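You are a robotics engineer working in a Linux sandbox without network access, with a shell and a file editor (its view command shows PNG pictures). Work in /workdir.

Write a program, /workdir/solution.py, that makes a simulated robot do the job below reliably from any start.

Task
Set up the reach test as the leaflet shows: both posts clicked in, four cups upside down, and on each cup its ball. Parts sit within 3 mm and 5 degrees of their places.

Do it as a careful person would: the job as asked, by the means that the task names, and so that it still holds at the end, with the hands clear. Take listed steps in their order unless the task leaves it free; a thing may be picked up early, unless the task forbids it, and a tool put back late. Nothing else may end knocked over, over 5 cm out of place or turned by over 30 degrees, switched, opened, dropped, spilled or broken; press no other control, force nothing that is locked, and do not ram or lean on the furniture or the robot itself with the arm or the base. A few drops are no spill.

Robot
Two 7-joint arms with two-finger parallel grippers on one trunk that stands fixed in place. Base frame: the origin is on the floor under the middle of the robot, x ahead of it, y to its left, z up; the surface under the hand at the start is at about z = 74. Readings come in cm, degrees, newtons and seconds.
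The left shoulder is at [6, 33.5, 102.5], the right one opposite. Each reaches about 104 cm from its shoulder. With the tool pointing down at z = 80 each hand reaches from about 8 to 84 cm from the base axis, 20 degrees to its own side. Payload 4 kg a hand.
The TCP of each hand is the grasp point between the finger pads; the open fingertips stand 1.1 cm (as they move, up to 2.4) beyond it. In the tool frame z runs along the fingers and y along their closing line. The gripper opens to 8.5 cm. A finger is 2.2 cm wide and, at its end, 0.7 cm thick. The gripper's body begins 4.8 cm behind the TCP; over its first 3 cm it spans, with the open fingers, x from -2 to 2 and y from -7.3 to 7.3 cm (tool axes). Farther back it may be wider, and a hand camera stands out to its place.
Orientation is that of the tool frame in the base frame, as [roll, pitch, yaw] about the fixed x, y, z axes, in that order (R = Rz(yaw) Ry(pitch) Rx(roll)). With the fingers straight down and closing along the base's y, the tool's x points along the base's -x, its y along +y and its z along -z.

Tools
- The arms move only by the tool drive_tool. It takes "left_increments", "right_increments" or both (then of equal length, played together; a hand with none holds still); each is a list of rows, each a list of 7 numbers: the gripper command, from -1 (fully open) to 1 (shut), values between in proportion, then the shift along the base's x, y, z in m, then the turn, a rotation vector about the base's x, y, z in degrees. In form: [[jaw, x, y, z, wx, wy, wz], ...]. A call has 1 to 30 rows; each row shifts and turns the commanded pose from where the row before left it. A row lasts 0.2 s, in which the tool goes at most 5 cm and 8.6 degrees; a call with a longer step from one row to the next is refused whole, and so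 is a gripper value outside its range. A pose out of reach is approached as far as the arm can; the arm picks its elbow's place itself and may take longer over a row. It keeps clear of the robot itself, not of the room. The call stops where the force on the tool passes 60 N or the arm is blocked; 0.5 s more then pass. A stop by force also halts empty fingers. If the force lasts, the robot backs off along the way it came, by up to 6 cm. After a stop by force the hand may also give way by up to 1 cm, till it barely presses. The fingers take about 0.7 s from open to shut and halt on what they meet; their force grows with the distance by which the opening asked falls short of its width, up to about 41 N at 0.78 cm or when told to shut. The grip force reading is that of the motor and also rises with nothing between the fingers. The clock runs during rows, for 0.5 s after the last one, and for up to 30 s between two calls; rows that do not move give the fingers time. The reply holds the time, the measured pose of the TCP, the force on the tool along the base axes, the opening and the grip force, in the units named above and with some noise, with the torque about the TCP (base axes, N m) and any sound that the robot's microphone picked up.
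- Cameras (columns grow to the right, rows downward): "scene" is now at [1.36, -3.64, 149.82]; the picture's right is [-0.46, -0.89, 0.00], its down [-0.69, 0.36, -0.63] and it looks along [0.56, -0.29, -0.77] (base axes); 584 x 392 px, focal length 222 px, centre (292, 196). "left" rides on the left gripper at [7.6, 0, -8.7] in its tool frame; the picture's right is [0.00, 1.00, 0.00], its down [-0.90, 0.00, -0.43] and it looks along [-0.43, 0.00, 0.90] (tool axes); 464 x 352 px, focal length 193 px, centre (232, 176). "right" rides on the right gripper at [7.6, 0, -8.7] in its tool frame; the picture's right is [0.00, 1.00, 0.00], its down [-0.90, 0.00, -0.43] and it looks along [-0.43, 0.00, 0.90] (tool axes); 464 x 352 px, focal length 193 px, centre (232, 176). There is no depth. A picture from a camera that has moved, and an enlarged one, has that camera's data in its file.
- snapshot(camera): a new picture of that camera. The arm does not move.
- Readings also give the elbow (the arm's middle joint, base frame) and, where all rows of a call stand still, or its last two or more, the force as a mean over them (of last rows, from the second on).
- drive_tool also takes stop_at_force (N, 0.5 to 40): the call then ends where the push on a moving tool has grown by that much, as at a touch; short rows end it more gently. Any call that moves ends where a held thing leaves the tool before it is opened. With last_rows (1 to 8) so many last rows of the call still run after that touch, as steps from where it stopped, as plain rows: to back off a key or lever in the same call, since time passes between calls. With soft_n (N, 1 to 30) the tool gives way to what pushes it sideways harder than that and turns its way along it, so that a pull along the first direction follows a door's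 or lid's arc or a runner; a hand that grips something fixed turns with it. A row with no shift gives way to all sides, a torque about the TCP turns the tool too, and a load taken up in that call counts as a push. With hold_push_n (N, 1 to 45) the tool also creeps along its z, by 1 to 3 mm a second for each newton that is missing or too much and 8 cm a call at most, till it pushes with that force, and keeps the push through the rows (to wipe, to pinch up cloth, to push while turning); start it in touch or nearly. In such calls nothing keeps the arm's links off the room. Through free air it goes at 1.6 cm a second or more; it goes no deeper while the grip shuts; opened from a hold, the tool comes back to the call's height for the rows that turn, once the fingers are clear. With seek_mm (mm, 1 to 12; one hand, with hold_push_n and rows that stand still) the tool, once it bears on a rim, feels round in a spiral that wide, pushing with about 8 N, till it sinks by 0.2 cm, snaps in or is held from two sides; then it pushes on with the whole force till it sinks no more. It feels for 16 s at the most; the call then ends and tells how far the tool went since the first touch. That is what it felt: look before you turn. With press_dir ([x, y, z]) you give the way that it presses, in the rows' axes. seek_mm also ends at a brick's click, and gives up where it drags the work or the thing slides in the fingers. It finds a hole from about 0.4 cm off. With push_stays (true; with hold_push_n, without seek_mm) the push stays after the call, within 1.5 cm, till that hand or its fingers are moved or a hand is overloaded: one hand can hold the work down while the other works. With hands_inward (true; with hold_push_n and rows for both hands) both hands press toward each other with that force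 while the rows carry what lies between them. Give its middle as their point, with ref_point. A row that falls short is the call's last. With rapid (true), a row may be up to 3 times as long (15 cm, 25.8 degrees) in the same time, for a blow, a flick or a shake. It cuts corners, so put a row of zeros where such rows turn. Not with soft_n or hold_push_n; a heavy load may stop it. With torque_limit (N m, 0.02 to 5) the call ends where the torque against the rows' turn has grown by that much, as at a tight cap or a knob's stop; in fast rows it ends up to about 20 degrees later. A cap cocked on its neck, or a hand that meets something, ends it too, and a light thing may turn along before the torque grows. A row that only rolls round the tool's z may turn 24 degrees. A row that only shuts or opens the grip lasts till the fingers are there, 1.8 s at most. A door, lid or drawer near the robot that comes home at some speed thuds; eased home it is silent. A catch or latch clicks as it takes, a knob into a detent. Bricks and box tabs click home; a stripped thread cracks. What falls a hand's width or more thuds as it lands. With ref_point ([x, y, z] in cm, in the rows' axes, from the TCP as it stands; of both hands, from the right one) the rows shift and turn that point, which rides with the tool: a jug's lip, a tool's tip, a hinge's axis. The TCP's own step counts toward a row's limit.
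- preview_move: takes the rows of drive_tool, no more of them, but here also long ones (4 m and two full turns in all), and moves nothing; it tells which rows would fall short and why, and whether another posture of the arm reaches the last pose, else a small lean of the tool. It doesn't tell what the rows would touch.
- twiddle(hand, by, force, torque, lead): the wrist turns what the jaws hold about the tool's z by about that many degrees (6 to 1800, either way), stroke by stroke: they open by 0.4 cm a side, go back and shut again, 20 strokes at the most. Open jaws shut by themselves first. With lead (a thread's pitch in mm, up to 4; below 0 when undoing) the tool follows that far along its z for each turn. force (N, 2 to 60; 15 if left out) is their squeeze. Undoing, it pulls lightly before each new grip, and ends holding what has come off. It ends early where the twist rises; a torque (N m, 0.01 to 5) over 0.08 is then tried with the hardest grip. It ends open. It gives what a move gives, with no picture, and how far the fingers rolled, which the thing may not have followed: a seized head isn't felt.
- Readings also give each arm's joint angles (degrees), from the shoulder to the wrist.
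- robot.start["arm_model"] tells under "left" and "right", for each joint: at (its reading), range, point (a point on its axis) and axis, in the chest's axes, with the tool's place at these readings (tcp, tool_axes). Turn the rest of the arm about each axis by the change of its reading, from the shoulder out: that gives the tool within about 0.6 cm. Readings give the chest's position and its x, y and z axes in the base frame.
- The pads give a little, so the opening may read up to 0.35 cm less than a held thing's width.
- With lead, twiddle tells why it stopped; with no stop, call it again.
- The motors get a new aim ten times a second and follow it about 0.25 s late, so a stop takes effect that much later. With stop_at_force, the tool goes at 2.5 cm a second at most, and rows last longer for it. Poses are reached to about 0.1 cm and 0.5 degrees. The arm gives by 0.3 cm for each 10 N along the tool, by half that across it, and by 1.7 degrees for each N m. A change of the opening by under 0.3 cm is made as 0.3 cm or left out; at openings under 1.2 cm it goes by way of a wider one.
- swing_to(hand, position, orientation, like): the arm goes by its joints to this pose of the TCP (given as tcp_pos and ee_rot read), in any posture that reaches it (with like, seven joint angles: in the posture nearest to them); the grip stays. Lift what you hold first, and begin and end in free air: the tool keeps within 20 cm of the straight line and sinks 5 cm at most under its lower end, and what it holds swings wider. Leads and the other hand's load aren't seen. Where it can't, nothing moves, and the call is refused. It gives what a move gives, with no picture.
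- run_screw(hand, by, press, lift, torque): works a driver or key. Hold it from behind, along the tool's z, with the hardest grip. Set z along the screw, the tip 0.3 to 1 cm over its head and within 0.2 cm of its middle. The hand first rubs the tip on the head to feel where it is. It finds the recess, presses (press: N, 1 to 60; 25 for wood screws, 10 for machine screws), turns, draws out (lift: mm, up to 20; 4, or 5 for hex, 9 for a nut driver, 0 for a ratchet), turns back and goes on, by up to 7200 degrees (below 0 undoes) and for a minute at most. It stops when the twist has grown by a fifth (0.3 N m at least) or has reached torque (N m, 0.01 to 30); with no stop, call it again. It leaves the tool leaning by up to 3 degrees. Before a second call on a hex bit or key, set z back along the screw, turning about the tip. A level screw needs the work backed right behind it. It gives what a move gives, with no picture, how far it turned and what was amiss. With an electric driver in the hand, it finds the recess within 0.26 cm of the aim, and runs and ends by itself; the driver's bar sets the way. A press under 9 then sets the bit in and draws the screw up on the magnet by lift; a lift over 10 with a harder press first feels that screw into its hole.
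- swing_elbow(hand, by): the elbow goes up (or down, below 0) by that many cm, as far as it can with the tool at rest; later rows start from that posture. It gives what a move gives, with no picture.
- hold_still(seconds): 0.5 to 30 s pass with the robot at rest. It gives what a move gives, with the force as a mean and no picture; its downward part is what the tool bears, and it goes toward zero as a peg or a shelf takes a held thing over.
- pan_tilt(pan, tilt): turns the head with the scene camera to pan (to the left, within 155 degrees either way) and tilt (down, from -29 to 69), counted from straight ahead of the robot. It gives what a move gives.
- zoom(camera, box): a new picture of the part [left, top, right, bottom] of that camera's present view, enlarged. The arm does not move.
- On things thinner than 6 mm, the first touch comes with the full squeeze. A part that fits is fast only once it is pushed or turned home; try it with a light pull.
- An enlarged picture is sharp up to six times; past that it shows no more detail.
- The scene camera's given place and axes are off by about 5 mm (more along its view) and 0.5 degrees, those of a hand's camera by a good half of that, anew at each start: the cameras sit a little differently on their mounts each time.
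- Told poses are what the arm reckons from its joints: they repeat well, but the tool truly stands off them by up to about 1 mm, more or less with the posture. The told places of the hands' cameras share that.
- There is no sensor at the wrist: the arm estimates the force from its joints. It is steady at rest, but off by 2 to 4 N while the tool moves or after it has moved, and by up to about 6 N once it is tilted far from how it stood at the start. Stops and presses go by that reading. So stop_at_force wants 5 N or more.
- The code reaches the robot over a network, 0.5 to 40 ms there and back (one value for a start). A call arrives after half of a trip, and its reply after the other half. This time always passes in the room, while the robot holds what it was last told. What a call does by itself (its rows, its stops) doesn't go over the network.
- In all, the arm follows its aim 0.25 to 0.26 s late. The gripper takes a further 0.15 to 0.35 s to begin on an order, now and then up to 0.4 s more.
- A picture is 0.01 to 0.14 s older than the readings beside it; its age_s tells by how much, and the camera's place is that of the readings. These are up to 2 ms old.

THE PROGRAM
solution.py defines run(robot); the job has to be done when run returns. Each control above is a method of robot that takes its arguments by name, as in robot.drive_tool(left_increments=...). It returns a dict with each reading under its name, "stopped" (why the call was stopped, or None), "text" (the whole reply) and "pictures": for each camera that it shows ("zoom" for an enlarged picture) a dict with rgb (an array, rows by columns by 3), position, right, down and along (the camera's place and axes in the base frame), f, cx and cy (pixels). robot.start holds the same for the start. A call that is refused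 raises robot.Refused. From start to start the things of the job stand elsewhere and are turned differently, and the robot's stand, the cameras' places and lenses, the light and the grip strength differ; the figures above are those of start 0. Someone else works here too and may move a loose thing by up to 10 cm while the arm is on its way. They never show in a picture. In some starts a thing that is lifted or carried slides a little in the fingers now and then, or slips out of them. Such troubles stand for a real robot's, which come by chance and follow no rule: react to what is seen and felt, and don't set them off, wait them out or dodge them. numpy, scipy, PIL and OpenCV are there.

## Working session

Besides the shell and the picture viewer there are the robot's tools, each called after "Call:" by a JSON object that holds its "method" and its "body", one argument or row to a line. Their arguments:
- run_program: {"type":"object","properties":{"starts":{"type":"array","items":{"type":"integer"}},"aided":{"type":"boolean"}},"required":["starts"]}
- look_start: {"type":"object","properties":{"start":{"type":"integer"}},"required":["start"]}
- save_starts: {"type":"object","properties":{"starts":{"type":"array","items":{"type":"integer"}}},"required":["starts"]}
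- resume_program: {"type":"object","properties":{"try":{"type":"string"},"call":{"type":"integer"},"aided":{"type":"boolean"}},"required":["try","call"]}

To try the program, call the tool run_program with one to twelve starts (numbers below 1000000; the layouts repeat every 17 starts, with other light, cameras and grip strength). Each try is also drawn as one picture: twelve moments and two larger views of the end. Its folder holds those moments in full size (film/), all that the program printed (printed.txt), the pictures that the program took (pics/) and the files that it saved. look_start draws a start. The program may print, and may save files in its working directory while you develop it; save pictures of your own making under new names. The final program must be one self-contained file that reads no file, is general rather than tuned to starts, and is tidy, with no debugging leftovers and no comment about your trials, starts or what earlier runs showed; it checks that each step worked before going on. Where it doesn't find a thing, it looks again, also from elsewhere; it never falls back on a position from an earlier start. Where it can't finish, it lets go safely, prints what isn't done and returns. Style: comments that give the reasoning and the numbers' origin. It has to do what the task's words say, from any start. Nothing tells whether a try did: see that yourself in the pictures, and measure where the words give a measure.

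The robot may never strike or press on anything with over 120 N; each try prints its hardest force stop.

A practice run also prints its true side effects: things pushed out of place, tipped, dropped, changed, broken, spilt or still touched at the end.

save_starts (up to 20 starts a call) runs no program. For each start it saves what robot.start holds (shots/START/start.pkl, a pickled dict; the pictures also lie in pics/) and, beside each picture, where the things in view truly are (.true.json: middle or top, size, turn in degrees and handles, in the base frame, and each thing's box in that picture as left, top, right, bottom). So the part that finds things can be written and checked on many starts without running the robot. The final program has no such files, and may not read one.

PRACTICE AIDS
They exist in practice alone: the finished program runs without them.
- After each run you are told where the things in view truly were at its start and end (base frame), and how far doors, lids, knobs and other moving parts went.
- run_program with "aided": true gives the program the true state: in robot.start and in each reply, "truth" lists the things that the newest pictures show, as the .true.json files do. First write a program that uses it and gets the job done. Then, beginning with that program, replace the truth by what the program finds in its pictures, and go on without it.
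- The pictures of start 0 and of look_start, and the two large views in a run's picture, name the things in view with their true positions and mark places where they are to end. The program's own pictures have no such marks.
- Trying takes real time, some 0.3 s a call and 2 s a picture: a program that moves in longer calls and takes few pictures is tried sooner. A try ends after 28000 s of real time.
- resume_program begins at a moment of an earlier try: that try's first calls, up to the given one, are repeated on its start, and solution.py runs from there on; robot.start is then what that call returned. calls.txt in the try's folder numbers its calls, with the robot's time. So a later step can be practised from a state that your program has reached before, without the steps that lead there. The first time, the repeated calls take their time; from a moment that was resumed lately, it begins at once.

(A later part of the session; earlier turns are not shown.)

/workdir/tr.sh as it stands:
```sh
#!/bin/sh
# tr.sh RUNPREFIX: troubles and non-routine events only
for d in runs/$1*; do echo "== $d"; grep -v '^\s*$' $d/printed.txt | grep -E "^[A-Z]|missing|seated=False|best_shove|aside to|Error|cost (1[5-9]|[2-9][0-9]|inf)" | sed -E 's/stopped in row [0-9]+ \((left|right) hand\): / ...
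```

Call:
{"method": "run_program", "body": {
  "starts": [206,207,208,209,210,211,212,213]
}}

```text
start 206: the program ran to its end; ended at 424 s after 267 calls; force stops 0; side effects: none; picture: runs/047_start206/film.png
truly, at the start (base frame, cm): target cup middle [36.9, -0.8, 76.2], turned 86.0 degrees; target ball middle [70.0, -32.4, 76.0], turned 178.0 degrees; target cup middle [64.3, 15.1, 76.2], turned 108.0 degrees; target ball middle [50.1, -41.0, 76.0], turned 65.0 degrees; target cup middle [59.5, 4.8, 76.2], turned 94.0 degrees; target ball middle [61.5, -45.3, 76.0], turned -167.0 degrees; target cup middle [52.3, 10.9, 76.2], turned 88.0 degrees; target ball middle [43.1, -37.2, 76.0], turned -76.0 degrees; short post middle [69.3, -0.7, 76.6], turned -74.0 degrees; tall post middle [40.4, -11.7, 75.9], turned -29.0 degrees; gripper finger middle [49.1, 29.0, 75.8], turned -90.0 degrees; gripper finger middle [53.9, 29.0, 75.8], turned -90.0 degrees; finger stand middle [51.5, 29.5, 74.7], turned -90.0 degrees; joint pin middle [48.9, 38.5, 74.8], turned -90.0 degrees; gripper palm middle [68.5, 27.7, 76.3], turned -90.0 degrees; joint pin middle [48.9, 43.5, 74.8], turned -90.0 degrees
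truly, at the end (base frame, cm): target cup middle [52.8, -3.1, 77.4], turned 107.0 degrees; target ball middle [52.8, -3.2, 81.6], turned 177.0 degrees; target cup middle [59.4, -8.5, 81.8], turned 99.0 degrees; target ball middle [59.3, -8.4, 86.0], turned 109.0 degrees; target cup middle [52.8, -13.6, 77.4], turned 85.0 degrees; target ball middle [52.8, -13.6, 81.6], turned -146.0 degrees; target cup middle [59.4, -18.7, 85.2], turned 49.0 degrees; target ball middle [59.3, -18.8, 89.4], turned -64.0 degrees; short post middle [59.4, -8.4, 77.8], turned -89.0 degrees; tall post middle [59.4, -18.8, 79.5], turned 90.0 degrees; gripper finger middle [53.9, 29.0, 75.8], turned -90.0 degrees; gripper finger middle [49.1, 29.0, 75.8], turned -90.0 degrees; joint pin middle [48.9, 38.5, 74.8], turned -90.0 degrees; finger stand middle [51.5, 29.5, 74.7], turned -90.0 degrees; ball holder middle [50.6, -26.2, 74.5], turned -93.0 degrees; joint pin middle [48.9, 43.5, 74.8], turned -90.0 degrees
 lean -0 sw 0 legs 2 (0.5)
[257 413s]   fit#79 measure_held yellow x=[-0.09  0.01  0.1   0.16  1.74  0.15  0.04] sup=1.00 vis=0.68
[257 413s]   fit#80 seat_offset purple x=[-0.    0.01  0.09] sup=0.90 vis=0.72
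[259 416s]     drive_tool right z 82.9 F [-0.6, -0.8, -0.5] stopped: None []
[260 416s]   fit#81 measure_held yellow x=[ 0.04 -0.   -0.05  1.02 -0.28  0.68  0.12] sup=1.00 vis=0.71
[263 418s]   fit#82 centre_ball yellow x=[-0.01 -0.    0.01 -0.    0.01  0.38] sup=1.00 vis=0.76
[263 418s] way right [ 52.   -34.   114.05] roll -60 lean -0 sw 0 legs 2 (0.4)
[267 423s]   fit#83 check_placed yellow x=[ 0.02 -0.01  0.01  0.01  0.01  0.2 ] sup=1.00 vis=1.00
[267 423s]   fit#84 check_placed white x=[-0.    0.    0.01  0.01  0.   -0.98] sup=1.00 vis=1.00
[267 423s]   fit#85 check_placed pink+red x=[-0.01  0.    0.01 -0.01  0.01 -0.22] sup=0.96 vis=1.00
[267 423s]   fit#86 check_placed blue x=[-0.  -0.   0.  -0.   0.   1.6] sup=1.00 vis=0.86
The reach test is set up.
[267 423s] placed 10

start 207: the program ran to its end; ended at 463 s after 294 calls; force stops 0; side effects: none; picture: runs/047_start207/film.png
truly, at the start (base frame, cm): target cup middle [52.9, -0.5, 76.2], turned 106.0 degrees; target ball middle [81.7, -14.1, 76.0], turned -72.0 degrees; target cup middle [74.4, 9.4, 76.2], turned 116.0 degrees; target ball middle [42.5, -43.7, 76.0], turned 178.0 degrees; target cup middle [67.0, 4.8, 76.2], turned 92.0 degrees; target ball middle [70.9, -3.4, 76.0], turned 157.0 degrees; target cup middle [51.6, 8.4, 76.2], turned 106.0 degrees; target ball middle [71.4, -45.6, 76.0], turned 179.0 degrees; short post middle [51.8, -12.7, 76.6], turned 20.0 degrees; tall post middle [75.8, -22.3, 75.9], turned -159.0 degrees; gripper finger middle [54.1, 23.9, 75.8], turned -90.0 degrees; gripper finger middle [58.9, 23.9, 75.8], turned -90.0 degrees; finger stand middle [56.5, 24.5, 74.7], turned -90.0 degrees; joint pin middle [54.0, 33.5, 74.8],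 turned -90.0 degrees; gripper palm middle [73.5, 22.6, 76.3], turned -90.0 degrees; joint pin middle [54.0, 38.5, 74.8], turned -90.0 degrees
truly, at the end (base frame, cm): target cup middle [57.8, -8.1, 77.4], turned 104.0 degrees; target ball middle [57.8, -8.1, 81.6], turned -90.0 degrees; target cup middle [64.3, -13.4, 81.8], turned 80.0 degrees; target ball middle [64.3, -13.4, 86.0], turned -175.0 degrees; target cup middle [57.9, -18.6, 77.4], turned 69.0 degrees; target ball middle [57.8, -18.7, 81.6], turned 147.0 degrees; target cup middle [64.4, -23.8, 85.2], turned 87.0 degrees; target ball middle [64.3, -23.8, 89.4], turned -167.0 degrees; short post middle [64.4, -13.4, 77.8], turned 2.0 degrees; tall post middle [64.4, -23.8, 79.5], turned 90.0 degrees; gripper finger middle [54.1, 23.9, 75.8], turned -90.0 degrees; joint pin middle [54.0, 33.5, 74.8], turned -90.0 degrees; joint pin middle [54.0, 38.5, 74.8], turned -90.0 degrees; gripper finger middle [58.9, 23.9, 75.8], turned -90.0 degrees; small servo middle [53.0, 43.5, 75.2], turned -90.0 degrees; finger stand middle [56.5, 24.5, 74.7], turned -90.0 degrees
0 sw -15 legs 3 (0.0)
[284 454s]   fit#82 measure_held yellow x=[-0.01 -0.02 -0.05 -0.09 -0.34  0.17 -0.02] sup=1.00 vis=0.68
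[284 454s]   fit#83 seat_offset purple x=[-0.07 -0.04  0.11] sup=0.92 vis=0.73
[287 457s]     drive_tool right z 82.85 F [-0.5, 0.5, 2.1] stopped: None []
[288 457s]   fit#84 measure_held yellow x=[ 0.01  0.03  0.04  0.09 -0.49 -0.02 -0.03] sup=1.00 vis=0.70
[291 460s]   fit#85 centre_ball yellow x=[-0.01 -0.07  0.   -0.02 -0.   -0.35] sup=1.00 vis=1.00
[291 460s] way right [ 52.   -34.   113.99] roll -60 lean -0 sw 0 legs 1 (0.0)
[294 462s]   fit#86 check_placed yellow x=[ 0.01 -0.07  0.    0.01 -0.01  3.58] sup=1.00 vis=1.00
[294 462s]   fit#87 check_placed white x=[-0.01 -0.    0.    0.02  0.01 -0.04] sup=1.00 vis=1.00
[294 462s]   fit#88 check_placed pink+red x=[-0.01  0.    0.01  0.    0.   -1.14] sup=0.90 vis=1.00
[294 462s]   fit#89 check_placed blue x=[-0.   -0.    0.   -0.01  0.    0.51] sup=1.00 vis=0.92
The reach test is set up.
[294 462s] placed 10

start 208: the program ran to its end; ended at 439 s after 299 calls; force stops 0; side effects: none; picture: runs/047_start208/film.png
truly, at the start (base frame, cm): target cup middle [38.7, -1.3, 76.2], turned 63.0 degrees; target ball middle [65.2, -2.4, 76.0], turned 110.0 degrees; target cup middle [68.5, 10.0, 76.2], turned 86.0 degrees; target ball middle [72.9, -39.0, 76.0], turned 103.0 degrees; target cup middle [59.5, 11.2, 76.2], turned 98.0 degrees; target ball middle [37.0, -33.6, 76.0], turned 53.0 degrees; target cup middle [50.1, 9.9, 76.2], turned 92.0 degrees; target ball middle [45.6, -24.0, 76.0], turned -161.0 degrees; short post middle [47.7, -1.5, 76.6], turned 169.0 degrees; tall post middle [65.8, -14.3, 75.9], turned 95.0 degrees; gripper finger middle [49.1, 28.9, 75.8], turned -90.0 degrees; gripper finger middle [53.9, 28.9, 75.8], turned -90.0 degrees; finger stand middle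 [51.5, 29.5, 74.7], turned -90.0 degrees; joint pin middle [49.0, 38.5, 74.8], turned -90.0 degrees; gripper palm middle [68.5, 27.6, 76.3], turned -90.0 degrees; joint pin middle [49.0, 43.5, 74.8], turned -90.0 degrees
truly, at the end (base frame, cm): target cup middle [52.7, -3.3, 77.4], turned 88.0 degrees; target ball middle [52.8, -3.1, 81.6], turned 123.0 degrees; target cup middle [59.4, -8.4, 81.8], turned 67.0 degrees; target ball middle [59.4, -8.4, 86.0], turned 124.0 degrees; target cup middle [52.9, -13.7, 77.4], turned 62.0 degrees; target ball middle [52.9, -13.6, 81.6], turned 16.0 degrees; target cup middle [59.4, -18.8, 85.2], turned 40.0 degrees; target ball middle [59.5, -18.8, 89.4], turned -174.0 degrees; short post middle [59.4, -8.4, 77.8], turned 180.0 degrees; tall post middle [59.4, -18.8, 79.5], turned 92.0 degrees; gripper finger middle [53.9, 28.9, 75.8], turned -90.0 degrees; gripper finger middle [49.1, 28.9, 75.8], turned -90.0 degrees; joint pin middle [49.0, 38.5, 74.8], turned -90.0 degrees; finger stand middle [51.5, 29.5, 74.7], turned -90.0 degrees; ball holder middle [59.0, -30.5, 74.5], turned -90.0 degrees; joint pin middle [49.0, 43.5, 74.8], turned -90.0 degrees
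5 lean -0 sw 0 legs 2 (0.0)
[287 423s]   fit#83 measure_held yellow x=[ 0.05  0.09  0.04  0.21 -0.74 -0.03  0.18] sup=1.00 vis=0.68
[287 423s]   fit#84 seat_offset purple x=[ 0.08 -0.    0.04] sup=0.88 vis=0.77
[290 426s]     drive_tool right z 82.82 F [-0.1, 0.2, 0.0] stopped: None []
[291 426s]   fit#85 measure_held yellow x=[ 0.02  0.02 -0.03 -0.32 -0.41 -0.48  0.16] sup=1.00 vis=0.69
[294 429s]   fit#86 centre_ball yellow x=[ 0.03 -0.02  0.01 -0.01 -0.02  0.88] sup=1.00 vis=1.00
[294 429s] way right [ 52. -34. 114.] roll -60 lean -0 sw 0 legs 3 (0.6)
[299 438s]   fit#87 check_placed yellow x=[ 0.04 -0.01  0.02 -0.01 -0.01  4.91] sup=1.00 vis=1.00
[299 438s]   fit#88 check_placed white x=[-0.01  0.    0.01 -0.02 -0.    9.1 ] sup=1.00 vis=1.00
[299 438s]   fit#89 check_placed pink+red x=[-0.    0.    0.01  0.01  0.01  0.29] sup=1.00 vis=1.00
[299 438s]   fit#90 check_placed blue x=[ 0.    0.   -0.   -0.    0.    0.61] sup=1.00 vis=0.86
The reach test is set up.
[299 438s] placed 10

start 209: the program ran to its end; ended at 533 s after 318 calls; force stops 0; side effects: none; picture: runs/047_start209/film.png
truly, at the start (base frame, cm): target cup middle [52.0, 6.1, 76.2], turned 83.0 degrees; target ball middle [70.4, -16.1, 76.0], turned 55.0 degrees; target cup middle [63.7, 15.7, 76.2], turned 58.0 degrees; target ball middle [45.2, -15.4, 76.0], turned -105.0 degrees; target cup middle [63.3, 7.8, 76.2], turned 92.0 degrees; target ball middle [71.7, -38.8, 76.0], turned 48.0 degrees; target cup middle [42.3, 6.4, 76.2], turned 78.0 degrees; target ball middle [68.9, -22.8, 76.0], turned 10.0 degrees; short post middle [67.5, -2.1, 76.6], turned -107.0 degrees; tall post middle [44.2, -6.7, 75.9], turned -160.0 degrees; gripper finger middle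 [53.9, 29.0, 75.8], turned -90.0 degrees; gripper finger middle [49.1, 29.0, 75.8], turned -90.0 degrees; finger stand middle [51.5, 29.5, 74.7], turned -90.0 degrees; joint pin middle [48.9, 38.5, 74.8], turned -90.0 degrees; gripper palm middle [68.5, 27.7, 76.3], turned -90.0 degrees; joint pin middle [48.9, 43.5, 74.8], turned -90.0 degrees
truly, at the end (base frame, cm): target cup middle [52.9, -3.1, 77.4], turned 93.0 degrees; target ball middle [52.8, -3.2, 81.6], turned 84.0 degrees; target cup middle [59.5, -8.4, 81.8], turned 51.0 degrees; target ball middle [59.4, -8.3, 86.0], turned -103.0 degrees; target cup middle [52.9, -13.6, 77.4], turned 48.0 degrees; target ball middle [52.9, -13.6, 81.6], turned 98.0 degrees; target cup middle [59.4, -18.8, 85.2], turned 26.0 degrees; target ball middle [59.4, -18.8, 89.4], turned 30.0 degrees; short post middle [59.4, -8.4, 77.8], turned -90.0 degrees; tall post middle [59.4, -18.8, 79.5], turned 90.0 degrees; gripper finger middle [53.9, 29.0, 75.8], turned -90.0 degrees; gripper finger middle [49.1, 29.0, 75.8], turned -90.0 degrees; joint pin middle [48.9, 38.5, 74.8], turned -90.0 degrees; finger stand middle [51.5, 29.5, 74.7], turned -90.0 degrees; ball holder middle [59.0, -30.5, 74.5], turned -90.0 degrees; joint pin middle [48.9, 43.5, 74.8], turned -90.0 degrees
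-0 sw 0 legs 3 (0.0)
[309 524s]   fit#91 measure_held yellow x=[-0.02 -0.03  0.01 -0.07  0.16 -0.36  0.02] sup=1.00 vis=0.66
[309 524s]   fit#92 seat_offset purple x=[ 0.07 -0.04  0.11] sup=0.90 vis=0.70
[311 526s]     drive_tool right z 82.93 F [-1.3, 0.7, -0.5] stopped: None []
[312 526s]   fit#93 measure_held yellow x=[ 0.    0.05 -0.01 -0.05  0.83  0.01 -0.  ] sup=1.00 vis=0.71
[315 529s]   fit#94 centre_ball yellow x=[ 0.11 -0.05  0.02  0.01 -0.    4.15] sup=1.00 vis=1.00
[315 529s] way right [ 52.   -34.   114.07] roll -60 lean -0 sw 0 legs 1 (0.0)
[318 532s]   fit#95 check_placed yellow x=[ 0.12 -0.05  0.01  0.01  0.01  3.14] sup=1.00 vis=1.00
[318 532s]   fit#96 check_placed white x=[ 0.   -0.    0.01  0.01  0.01 -3.28] sup=1.00 vis=1.00
[318 532s]   fit#97 check_placed pink+red x=[-0.01 -0.    0.01 -0.01  0.01  2.01] sup=0.90 vis=1.00
[318 532s]   fit#98 check_placed blue x=[ 0.   -0.    0.   -0.    0.    0.48] sup=1.00 vis=0.86
The reach test is set up.
[318 532s] placed 10

start 210: the program ran to its end; ended at 498 s after 304 calls; force stops 0; side effects: none; picture: runs/047_start210/film.png
truly, at the start (base frame, cm): target cup middle [48.9, 6.3, 76.2], turned 89.0 degrees; target ball middle [46.1, -42.0, 76.0], turned -109.0 degrees; target cup middle [57.4, 13.0, 76.2], turned 103.0 degrees; target ball middle [66.0, -25.2, 76.0], turned 42.0 degrees; target cup middle [69.6, -4.1, 76.2], turned 88.0 degrees; target ball middle [59.7, -39.3, 76.0], turned 72.0 degrees; target cup middle [45.2, 16.7, 76.2], turned 74.0 degrees; target ball middle [43.0, -12.8, 76.0], turned 18.0 degrees; short post middle [70.5, -16.9, 76.6], turned 56.0 degrees; tall post middle [70.0, 8.1, 75.9], turned 135.0 degrees; gripper finger middle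 [49.1, 29.0, 75.8], turned -90.0 degrees; gripper finger middle [53.9, 29.0, 75.8], turned -90.0 degrees; finger stand middle [51.5, 29.5, 74.7], turned -90.0 degrees; joint pin middle [48.9, 38.5, 74.8], turned -90.0 degrees; gripper palm middle [68.5, 27.7, 76.3], turned -90.0 degrees; ball holder middle [59.0, -30.5, 74.5], turned -90.0 degrees
truly, at the end (base frame, cm): target cup middle [52.7, -3.2, 77.4], turned 99.0 degrees; target ball middle [52.8, -3.3, 81.6], turned -111.0 degrees; target cup middle [59.4, -8.4, 81.8], turned 110.0 degrees; target ball middle [59.4, -8.5, 86.0], turned 57.0 degrees; target cup middle [52.8, -13.6, 77.4], turned 91.0 degrees; target ball middle [52.8, -13.6, 81.6], turned 74.0 degrees; target cup middle [59.4, -18.8, 85.2], turned 69.0 degrees; target ball middle [59.4, -18.7, 89.4], turned 6.0 degrees; short post middle [59.4, -8.4, 77.8], turned 91.0 degrees; tall post middle [59.4, -18.8, 79.5], turned 90.0 degrees; gripper finger middle [53.9, 29.0, 75.8], turned -90.0 degrees; gripper finger middle [49.1, 29.0, 75.8], turned -90.0 degrees; joint pin middle [48.9, 38.5, 74.8], turned -90.0 degrees; finger stand middle [51.5, 29.5, 74.7], turned -90.0 degrees; ball holder middle [59.0, -30.5, 74.5], turned -90.0 degrees; joint pin middle [48.9, 43.5, 74.8], turned -90.0 degrees
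0 lean -0 sw 0 legs 3 (0.0)
[294 487s]   fit#88 measure_held yellow x=[ 0.02 -0.   -0.    0.19 -0.61 -0.11 -0.03] sup=1.00 vis=0.69
[294 487s]   fit#89 seat_offset purple x=[ 0.03 -0.01  0.08] sup=0.99 vis=0.71
[296 490s]     drive_tool right z 82.81 F [1.3, -0.3, 1.1] stopped: None []
[297 490s]   fit#90 measure_held yellow x=[ 0.02  0.02  0.01  0.33  0.63 -0.01 -0.06] sup=1.00 vis=0.71
[300 492s]   fit#91 centre_ball yellow x=[-0.05 -0.04  0.01  0.    0.02 -1.4 ] sup=1.00 vis=0.76
[300 492s] way right [ 52. -34. 114.] roll -60 lean -0 sw 0 legs 2 (0.5)
[304 497s]   fit#92 check_placed yellow x=[-0.04 -0.04  0.01  0.01  0.    0.87] sup=1.00 vis=1.00
[304 497s]   fit#93 check_placed white x=[-0.02  0.    0.02 -0.    0.01 -2.58] sup=1.00 vis=1.00
[304 497s]   fit#94 check_placed pink+red x=[-0.01  0.    0.01  0.    0.01 -0.03] sup=1.00 vis=1.00
[304 497s]   fit#95 check_placed blue x=[-0.    0.    0.   -0.    0.   -0.24] sup=1.00 vis=0.86
The reach test is set up.
[304 497s] placed 10

start 211: the program ran to its end; ended at 419 s after 293 calls; force stops 0; side effects: none; picture: runs/047_start211/film.png
truly, at the start (base frame, cm): target cup middle [40.2, 3.6, 76.2], turned 91.0 degrees; target ball middle [53.8, -24.1, 76.0], turned -7.0 degrees; target cup middle [68.1, 10.7, 76.2], turned 95.0 degrees; target ball middle [37.5, -30.4, 76.0], turned 56.0 degrees; target cup middle [59.4, 10.7, 76.2], turned 77.0 degrees; target ball middle [52.5, -38.8, 76.0], turned -86.0 degrees; target cup middle [46.0, 11.6, 76.2], turned 112.0 degrees; target ball middle [69.3, -41.0, 76.0], turned -128.0 degrees; short post middle [64.8, -6.1, 76.6], turned -34.0 degrees; tall post middle [69.8, -20.4, 75.9], turned 77.0 degrees; gripper finger middle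 [49.1, 28.9, 75.8], turned -90.0 degrees; gripper finger middle [53.9, 28.9, 75.8], turned -90.0 degrees; finger stand middle [51.5, 29.5, 74.7], turned -90.0 degrees; ball holder middle [59.0, -30.5, 74.5], turned -90.0 degrees; joint pin middle [49.0, 38.5, 74.8], turned -90.0 degrees; joint pin middle [49.0, 43.5, 74.8], turned -90.0 degrees
truly, at the end (base frame, cm): target cup middle [52.7, -3.3, 77.4], turned 112.0 degrees; target ball middle [52.8, -3.2, 81.6], turned 9.0 degrees; target cup middle [59.5, -8.4, 81.8], turned 76.0 degrees; target ball middle [59.4, -8.3, 86.0], turned 22.0 degrees; target cup middle [52.9, -13.7, 77.4], turned 38.0 degrees; target ball middle [52.9, -13.6, 81.6], turned -59.0 degrees; target cup middle [59.5, -18.8, 85.2], turned 16.0 degrees; target ball middle [59.4, -18.9, 89.4], turned -110.0 degrees; short post middle [59.4, -8.4, 77.8], turned -90.0 degrees; tall post middle [59.4, -18.8, 79.5], turned 90.0 degrees; gripper finger middle [53.9, 28.9, 75.8], turned -90.0 degrees; gripper finger middle [49.1, 28.9, 75.8], turned -90.0 degrees; joint pin middle [49.0, 38.5, 74.8], turned -90.0 degrees; finger stand middle [51.5, 29.5, 74.7], turned -90.0 degrees; ball holder middle [59.0, -30.5, 74.5], turned -90.0 degrees; joint pin middle [49.0, 43.5, 74.8], turned -90.0 degrees
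 measure_held yellow x=[ 0.07 -0.07  0.01 -0.43 -0.43 -0.1   0.09] sup=1.00 vis=0.66
[283 409s]   fit#81 seat_offset purple x=[-0.01  0.03  0.07] sup=0.92 vis=0.72
[285 412s]     drive_tool right z 82.9 F [-0.6, -0.2, 0.2] stopped: None []
[286 412s]   fit#82 measure_held yellow x=[-0.04 -0.01  0.02 -0.29 -0.82 -0.06  0.03] sup=1.00 vis=0.70
[287 413s] grip 5.60 -> 5.65 F 0.0 (0.0)
[289 414s]   fit#83 centre_ball yellow x=[ 0.06 -0.01  0.01  0.01  0.01 -2.96] sup=1.00 vis=0.87
[289 414s] way right [ 52.   -34.   113.98] roll -60 lean -0 sw 0 legs 2 (0.0)
[293 418s]   fit#84 check_placed yellow x=[ 0.08 -0.01  0.01  0.01  0.01  2.67] sup=1.00 vis=1.00
[293 418s]   fit#85 check_placed white x=[-0.01  0.    0.   -0.02  0.01  2.88] sup=1.00 vis=1.00
[293 418s]   fit#86 check_placed pink+red x=[-0.01  0.01  0.01 -0.01  0.02  0.31] sup=1.00 vis=1.00
[293 418s]   fit#87 check_placed blue x=[-0.    0.01 -0.   -0.01  0.    0.35] sup=1.00 vis=0.84
The reach test is set up.
[293 418s] placed 10

start 212: the program ran to its end; ended at 683 s after 390 calls; force stops 0; side effects: none; picture: runs/047_start212/film.png
truly, at the start (base frame, cm): target cup middle [47.1, -5.6, 76.2], turned 64.0 degrees; target ball middle [74.9, 1.0, 76.0], turned -83.0 degrees; target cup middle [74.4, 9.5, 76.2], turned 124.0 degrees; target ball middle [69.3, -28.7, 76.0], turned -178.0 degrees; target cup middle [55.5, -0.2, 76.2], turned 85.0 degrees; target ball middle [47.1, -16.1, 76.0], turned 90.0 degrees; target cup middle [57.8, 12.0, 76.2], turned 124.0 degrees; target ball middle [38.5, -22.3, 76.0], turned -171.0 degrees; short post middle [69.3, -11.6, 76.6], turned -169.0 degrees; tall post middle [68.4, -46.0, 75.9], turned -48.0 degrees; gripper finger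 middle [54.1, 24.0, 75.8], turned -90.0 degrees; gripper finger middle [58.9, 24.0, 75.8], turned -90.0 degrees; finger stand middle [56.5, 24.5, 74.7], turned -90.0 degrees; joint pin middle [53.9, 33.5, 74.8], turned -90.0 degrees; joint pin middle [53.9, 38.5, 74.8], turned -90.0 degrees; small servo middle [53.0, 43.5, 75.2], turned -90.0 degrees
truly, at the end (base frame, cm): target cup middle [57.8, -8.3, 77.4], turned 85.0 degrees; target ball middle [58.0, -8.2, 81.6], turned -113.0 degrees; target cup middle [64.4, -13.5, 81.8], turned 102.0 degrees; target ball middle [64.5, -13.4, 86.0], turned -170.0 degrees; target cup middle [57.9, -18.6, 77.4], turned 106.0 degrees; target ball middle [58.0, -18.6, 81.6], turned 138.0 degrees; target cup middle [64.4, -23.7, 85.2], turned 86.0 degrees; target ball middle [64.5, -23.8, 89.4], turned 179.0 degrees; short post middle [64.4, -13.4, 77.8], turned -180.0 degrees; tall post middle [64.4, -23.8, 79.5], turned -180.0 degrees; gripper finger middle [54.1, 24.0, 75.8], turned -90.0 degrees; joint pin middle [53.9, 33.5, 74.8], turned -90.0 degrees; joint pin middle [53.9, 38.5, 74.8], turned -90.0 degrees; gripper finger middle [58.9, 24.0, 75.8], turned -90.0 degrees; small servo middle [53.0, 43.5, 75.2], turned -90.0 degrees; finger stand middle [56.5, 24.5, 74.7], turned -90.0 degrees
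e_held yellow x=[-0.02 -0.15  0.05 -0.3  -0.26 -0.38  0.12] sup=1.00 vis=0.69
[379 667s]   fit#103 seat_offset purple x=[-0.11  0.08  0.05] sup=0.82 vis=0.71
[381 670s]     drive_tool right z 83.09 F [1.1, -0.3, 0.3] stopped: None []
[382 670s]   fit#104 measure_held yellow x=[ 0.09  0.01 -0.04 -0.32  1.09 -0.35  0.1 ] sup=1.00 vis=0.69
[383 671s] grip 5.60 -> 5.65 F 0.0 (0.0)
[385 672s]   fit#105 centre_ball yellow x=[ 0.13 -0.03  0.01 -0.   -0.01  0.82] sup=1.00 vis=1.00
[385 672s] way right [ 52.   -34.   114.11] roll -60 lean -0 sw 0 legs 3 (0.0)
[390 682s]   fit#106 check_placed yellow x=[ 0.14 -0.03  0.02 -0.01 -0.01 -1.5 ] sup=1.00 vis=1.00
[390 682s]   fit#107 check_placed white x=[-0.01  0.    0.01  0.   -0.   -2.09] sup=1.00 vis=1.00
[390 682s]   fit#108 check_placed pink+red x=[-0.01  0.    0.01  0.    0.01 -0.36] sup=0.96 vis=1.00
[390 682s]   fit#109 check_placed blue x=[-0.   -0.    0.   -0.    0.    0.08] sup=1.00 vis=0.94
The reach test is set up.
[390 682s] placed 10

start 213: the program ran to its end; ended at 441 s after 281 calls; force stops 0; side effects: none; picture: runs/047_start213/film.png
truly, at the start (base frame, cm): target cup middle [41.0, -1.4, 76.2], turned 75.0 degrees; target ball middle [52.3, -23.8, 76.0], turned -57.0 degrees; target cup middle [61.3, 13.3, 76.2], turned 83.0 degrees; target ball middle [57.8, -37.3, 76.0], turned 107.0 degrees; target cup middle [60.0, 5.8, 76.2], turned 93.0 degrees; target ball middle [29.8, -13.6, 76.0], turned -59.0 degrees; target cup middle [44.1, 10.0, 76.2], turned 123.0 degrees; target ball middle [50.2, -40.7, 76.0], turned 171.0 degrees; short post middle [64.5, -2.5, 76.6], turned 142.0 degrees; tall post middle [67.8, -20.9, 75.9], turned 40.0 degrees; gripper finger middle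 [49.1, 29.0, 75.8], turned -90.0 degrees; gripper finger middle [53.9, 29.0, 75.8], turned -90.0 degrees; finger stand middle [51.5, 29.5, 74.7], turned -90.0 degrees; joint pin middle [48.9, 38.5, 74.8], turned -90.0 degrees; gripper palm middle [68.5, 27.7, 76.3], turned -90.0 degrees; joint pin middle [48.9, 43.5, 74.8], turned -90.0 degrees
truly, at the end (base frame, cm): target cup middle [52.8, -3.1, 77.4], turned 110.0 degrees; target ball middle [52.8, -3.2, 81.6], turned -43.0 degrees; target cup middle [59.4, -8.3, 81.8], turned 76.0 degrees; target ball middle [59.4, -8.3, 86.0], turned 114.0 degrees; target cup middle [52.7, -13.6, 77.4], turned 85.0 degrees; target ball middle [52.8, -13.6, 81.6], turned -65.0 degrees; target cup middle [59.4, -18.7, 85.2], turned 104.0 degrees; target ball middle [59.3, -18.8, 89.4], turned -179.0 degrees; short post middle [59.4, -8.4, 77.8], turned 88.0 degrees; tall post middle [59.4, -18.8, 79.5], turned 89.0 degrees; gripper finger middle [53.9, 29.0, 75.8], turned -90.0 degrees; gripper finger middle [49.1, 29.0, 75.8], turned -90.0 degrees; joint pin middle [48.9, 38.5, 74.8], turned -90.0 degrees; finger stand middle [51.5, 29.5, 74.7], turned -90.0 degrees; ball holder middle [59.0, -30.5, 74.5], turned -90.0 degrees; joint pin middle [48.9, 43.5, 74.8], turned -90.0 degrees
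5 lean -0 sw 0 legs 1 (0.0)
[270 425s]   fit#82 measure_held yellow x=[-0.05 -0.15  0.06 -0.78 -0.89  0.11  0.08] sup=1.00 vis=0.69
[270 425s]   fit#83 seat_offset purple x=[-0.04  0.03  0.01] sup=0.91 vis=0.76
[272 428s]     drive_tool right z 82.97 F [-1.2, 0.8, 1.4] stopped: None []
[273 428s]   fit#84 measure_held yellow x=[ 0.06 -0.   -0.05 -0.6   0.56 -0.1   0.06] sup=1.00 vis=0.69
[276 430s]   fit#85 centre_ball yellow x=[-0.03 -0.03  0.    0.01  0.01  0.76] sup=1.00 vis=1.00
[276 430s] way right [ 52.   -34.   114.17] roll -60 lean -0 sw 0 legs 3 (0.5)
[281 440s]   fit#86 check_placed yellow x=[-0.03 -0.04  0.    0.02  0.    0.01] sup=1.00 vis=1.00
[281 440s]   fit#87 check_placed white x=[-0.   -0.    0.01 -0.02  0.01  7.02] sup=1.00 vis=1.00
[281 440s]   fit#88 check_placed pink+red x=[-0.01  0.    0.01 -0.01  0.01  1.41] sup=0.94 vis=1.00
[281 440s]   fit#89 check_placed blue x=[-0.  -0.   0.  -0.   0.   0.1] sup=1.00 vis=0.87
The reach test is set up.
[281 440s] placed 10
```

```bash
cd /workdir; ./tr.sh 047 12; grep -h centre_ball runs/047*/printed.txt | sed -E 's/.*centre_ball (\S+) x=\[ *(\S+) +(\S+).*sup=(\S+) vis=(\S+)/\2,\3 v\5/' | tr '\n' ';'
```

```text
== runs/047_start206
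The reach test is set up.
== runs/047_start207
[28 55s] choose tall post at [ 78.96 -21.13 76.64] tilt 77 seated=False cost 11.2 right [ 78.72 -21.21 77.12] roll 21 lean 28 sw 30 (1.1)
[41 92s] carry aside to [ 37.97 -13.68 76.65] tilt 77 [ 38.21 -13.82 83.16] roll 150 lean 28 (0.1)
The reach test is set up.
== runs/047_start208
[27 50s] choose tall post at [ 66.11 -17.53 76.67] tilt 77 seated=True cost inf (1.1)
[27 50s] best_shove cost 14.5 left [62.87 -9. 77.99] roll 15 lean 45 push [ 2.07 -7.73 -0. ] (2.0)
The reach test is set up.
== runs/047_start209
[27 50s] choose tall post at [47.35 -5.55 76.72] tilt 77 seated=False cost 13.3 left [42.79 -7.22 76.54] roll 20 lean 43 sw 30 (1.1)
[38 79s] carry aside to [ 29.97 -16.32 76.74] tilt 77 [ 34.21 -13.94 82.61] roll -150 lean 43 (0.1)
Purple cup: it isn't between the fingers.
The reach test is set up.
== runs/047_start210
[27 52s] choose tall post at [72.17 5.76 76.66] tilt 77 seated=False cost 10.8 left [71.99 5.94 77.14] roll -45 lean 28 sw -15 (1.1)
[41 88s] carry aside to [35.35 -2. 76.67] tilt 77 [35.64 -2. 83.12] roll 180 lean 28 (0.1)
The reach test is set up.
== runs/047_start211
The reach test is set up.
== runs/047_start212
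Tall post: the right arm's swing was stopped: stopped (right hand): the held thing left the tool
[44 96s] choose tall post at [ 77.24 -40.08 76.77] tilt 77 seated=False cost 28.6 right [ 77.12 -40.08 77.31] roll -0 lean 13 sw 45 (1.1)
[57 129s] carry aside to [43.68 10.03 76.78] tilt 77 [43.76 9.87 83.18] roll 120 lean 13 (0.1)
Pink ball: its seat isn't as it should be.
[282 503s] carry aside to [34. 4. 76.11] tilt 30 [34.64 3.93 83.12] roll -180 lean 30 (0.5)
The reach test is set up.
== runs/047_start213
[30 56s] choose tall post at [ 65.26 -22.93 76.82] tilt 77 seated=True cost inf (0.9)
[30 56s] best_shove cost 6.4 right [ 62.71 -24.22 78.34] roll -45 lean 30 push [2.83 2.83 0. ] (1.9)
The reach test is set up.
-0.06,-0.02 v0.64;-0.07,-0.05 v0.90;-0.08,-0. v0.73;-0.01,-0. v0.76;-0.06,0.05 v0.77;-0.08,-0.02 v1.00;-0.04,0.08 v1.00;-0.01,-0.07 v1.00;-0.03,-0.02 v0.87;-0.15,-0.04 v0.79;0.04,0.03 v0.79;-0.19,-0.03 v1.00;-0.05,0.06 v1.00;0.03,-0.02 v1.00;0.03,0.04 v0.88;-0.04,-0.08 v0.94;-0.04,-0.02 v0.72;0.11,-0.05 v1.00;0.04,-0.06 v0.71;0.03,0.1 v1.00;-0.03,-0.09 v0.77;-0.05,-0.04 v0.76;0.01,0.13 v0.87;-0.14,-0.03 v1.00;0.16,0.01 v1.00;-0.03,0.01 v0.80;0.06,-0.01 v0.87;-0.01,-0.15 v0.86;0.03,0.01 v0.86;0.12,-0.22 v1.00;0.04,0.02 v1.00;-0.11,-0.18 v0.71;0.07,-0.04 v0.76;0.13,-0.03 v1.00;-0.02,0.09 v0.65;-0.08,0.01 v0.82;-0.04,-0.01 v0.77;-0.03,-0.03 v1.00;
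```

```bash
cd /workdir && ls && wc -l src/*.py && cat mk.sh && cat tr.sh lg.sh && ls runs 2>/dev/null | tail -20
```

```text
__pycache__
base.py
body.py
dev.py
dims.py
ed.py
lg.sh
lib.py
mk.sh
pics
pk.py
resume.txt
runs
sel.py
sh.py
shots
solution.py
src
start0
stats.py
t_all.py
t_err.py
t_find.py
t_fit.py
t_held.py
t_leg.py
t_plan.py
t_prof.py
t_seq.py
t_show.py
t_state.py
t_survey.py
t_white.py
tr.sh
v
    9 src/00_head.py
  140 src/10_kin.py
  181 src/15_shapes.py
  215 src/20_view.py
  114 src/30_room.py
   84 src/35_find.py
  149 src/40_robot.py
  234 src/50_plan.py
  493 src/60_job.py
   86 src/90_debug.py
 1705 total
#!/bin/sh
cd /workdir
if [ "$1" = final ]; then cat src/[0-8]*.py > solution.py; else cat src/*.py > solution.py; fi
python -m pyflakes solution.py 2>/dev/null | head; python -m py_compile solution.py; wc -l solution.py
#!/bin/sh
# tr.sh RUNPREFIX: troubles and non-routine events only
for d in runs/$1*; do echo "== $d"; grep -v '^\s*$' $d/printed.txt | grep -E "^[A-Z]|missing|seated=False|best_shove|aside to|Error|cost (1[5-9]|[2-9][0-9]|inf)" | sed -E 's/stopped in row [0-9]+ \((left|right) hand\): //; s/the force on the tool changed by as much.*/FORCE/; s/; the commanded pose.*//; s/ +/ /g' | cut -c1-150 | uniq | head -${2:-14}; done
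#!/bin/sh
# lg.sh run [grep-args]: log without routine lines
grep -v '^\s*$' runs/$1/printed.txt | grep -v -E "check_placed|search| way |calibrate" | sed -E 's/stopped in row [0-9]+ \((left|right) hand\): //; s/the force on the tool changed by as much.*/FORCE/; s/; the commanded pose.*//; s/ +/ /g' | cut -c1-150
040_start7
041_start200
041_start201
041_start202
041_start203
041_start204
041_start205
042_start201
043_start201
044_start201
045_start205
046_start205
047_start206
047_start207
047_start208
047_start209
047_start210
047_start211
047_start212
047_start213
```

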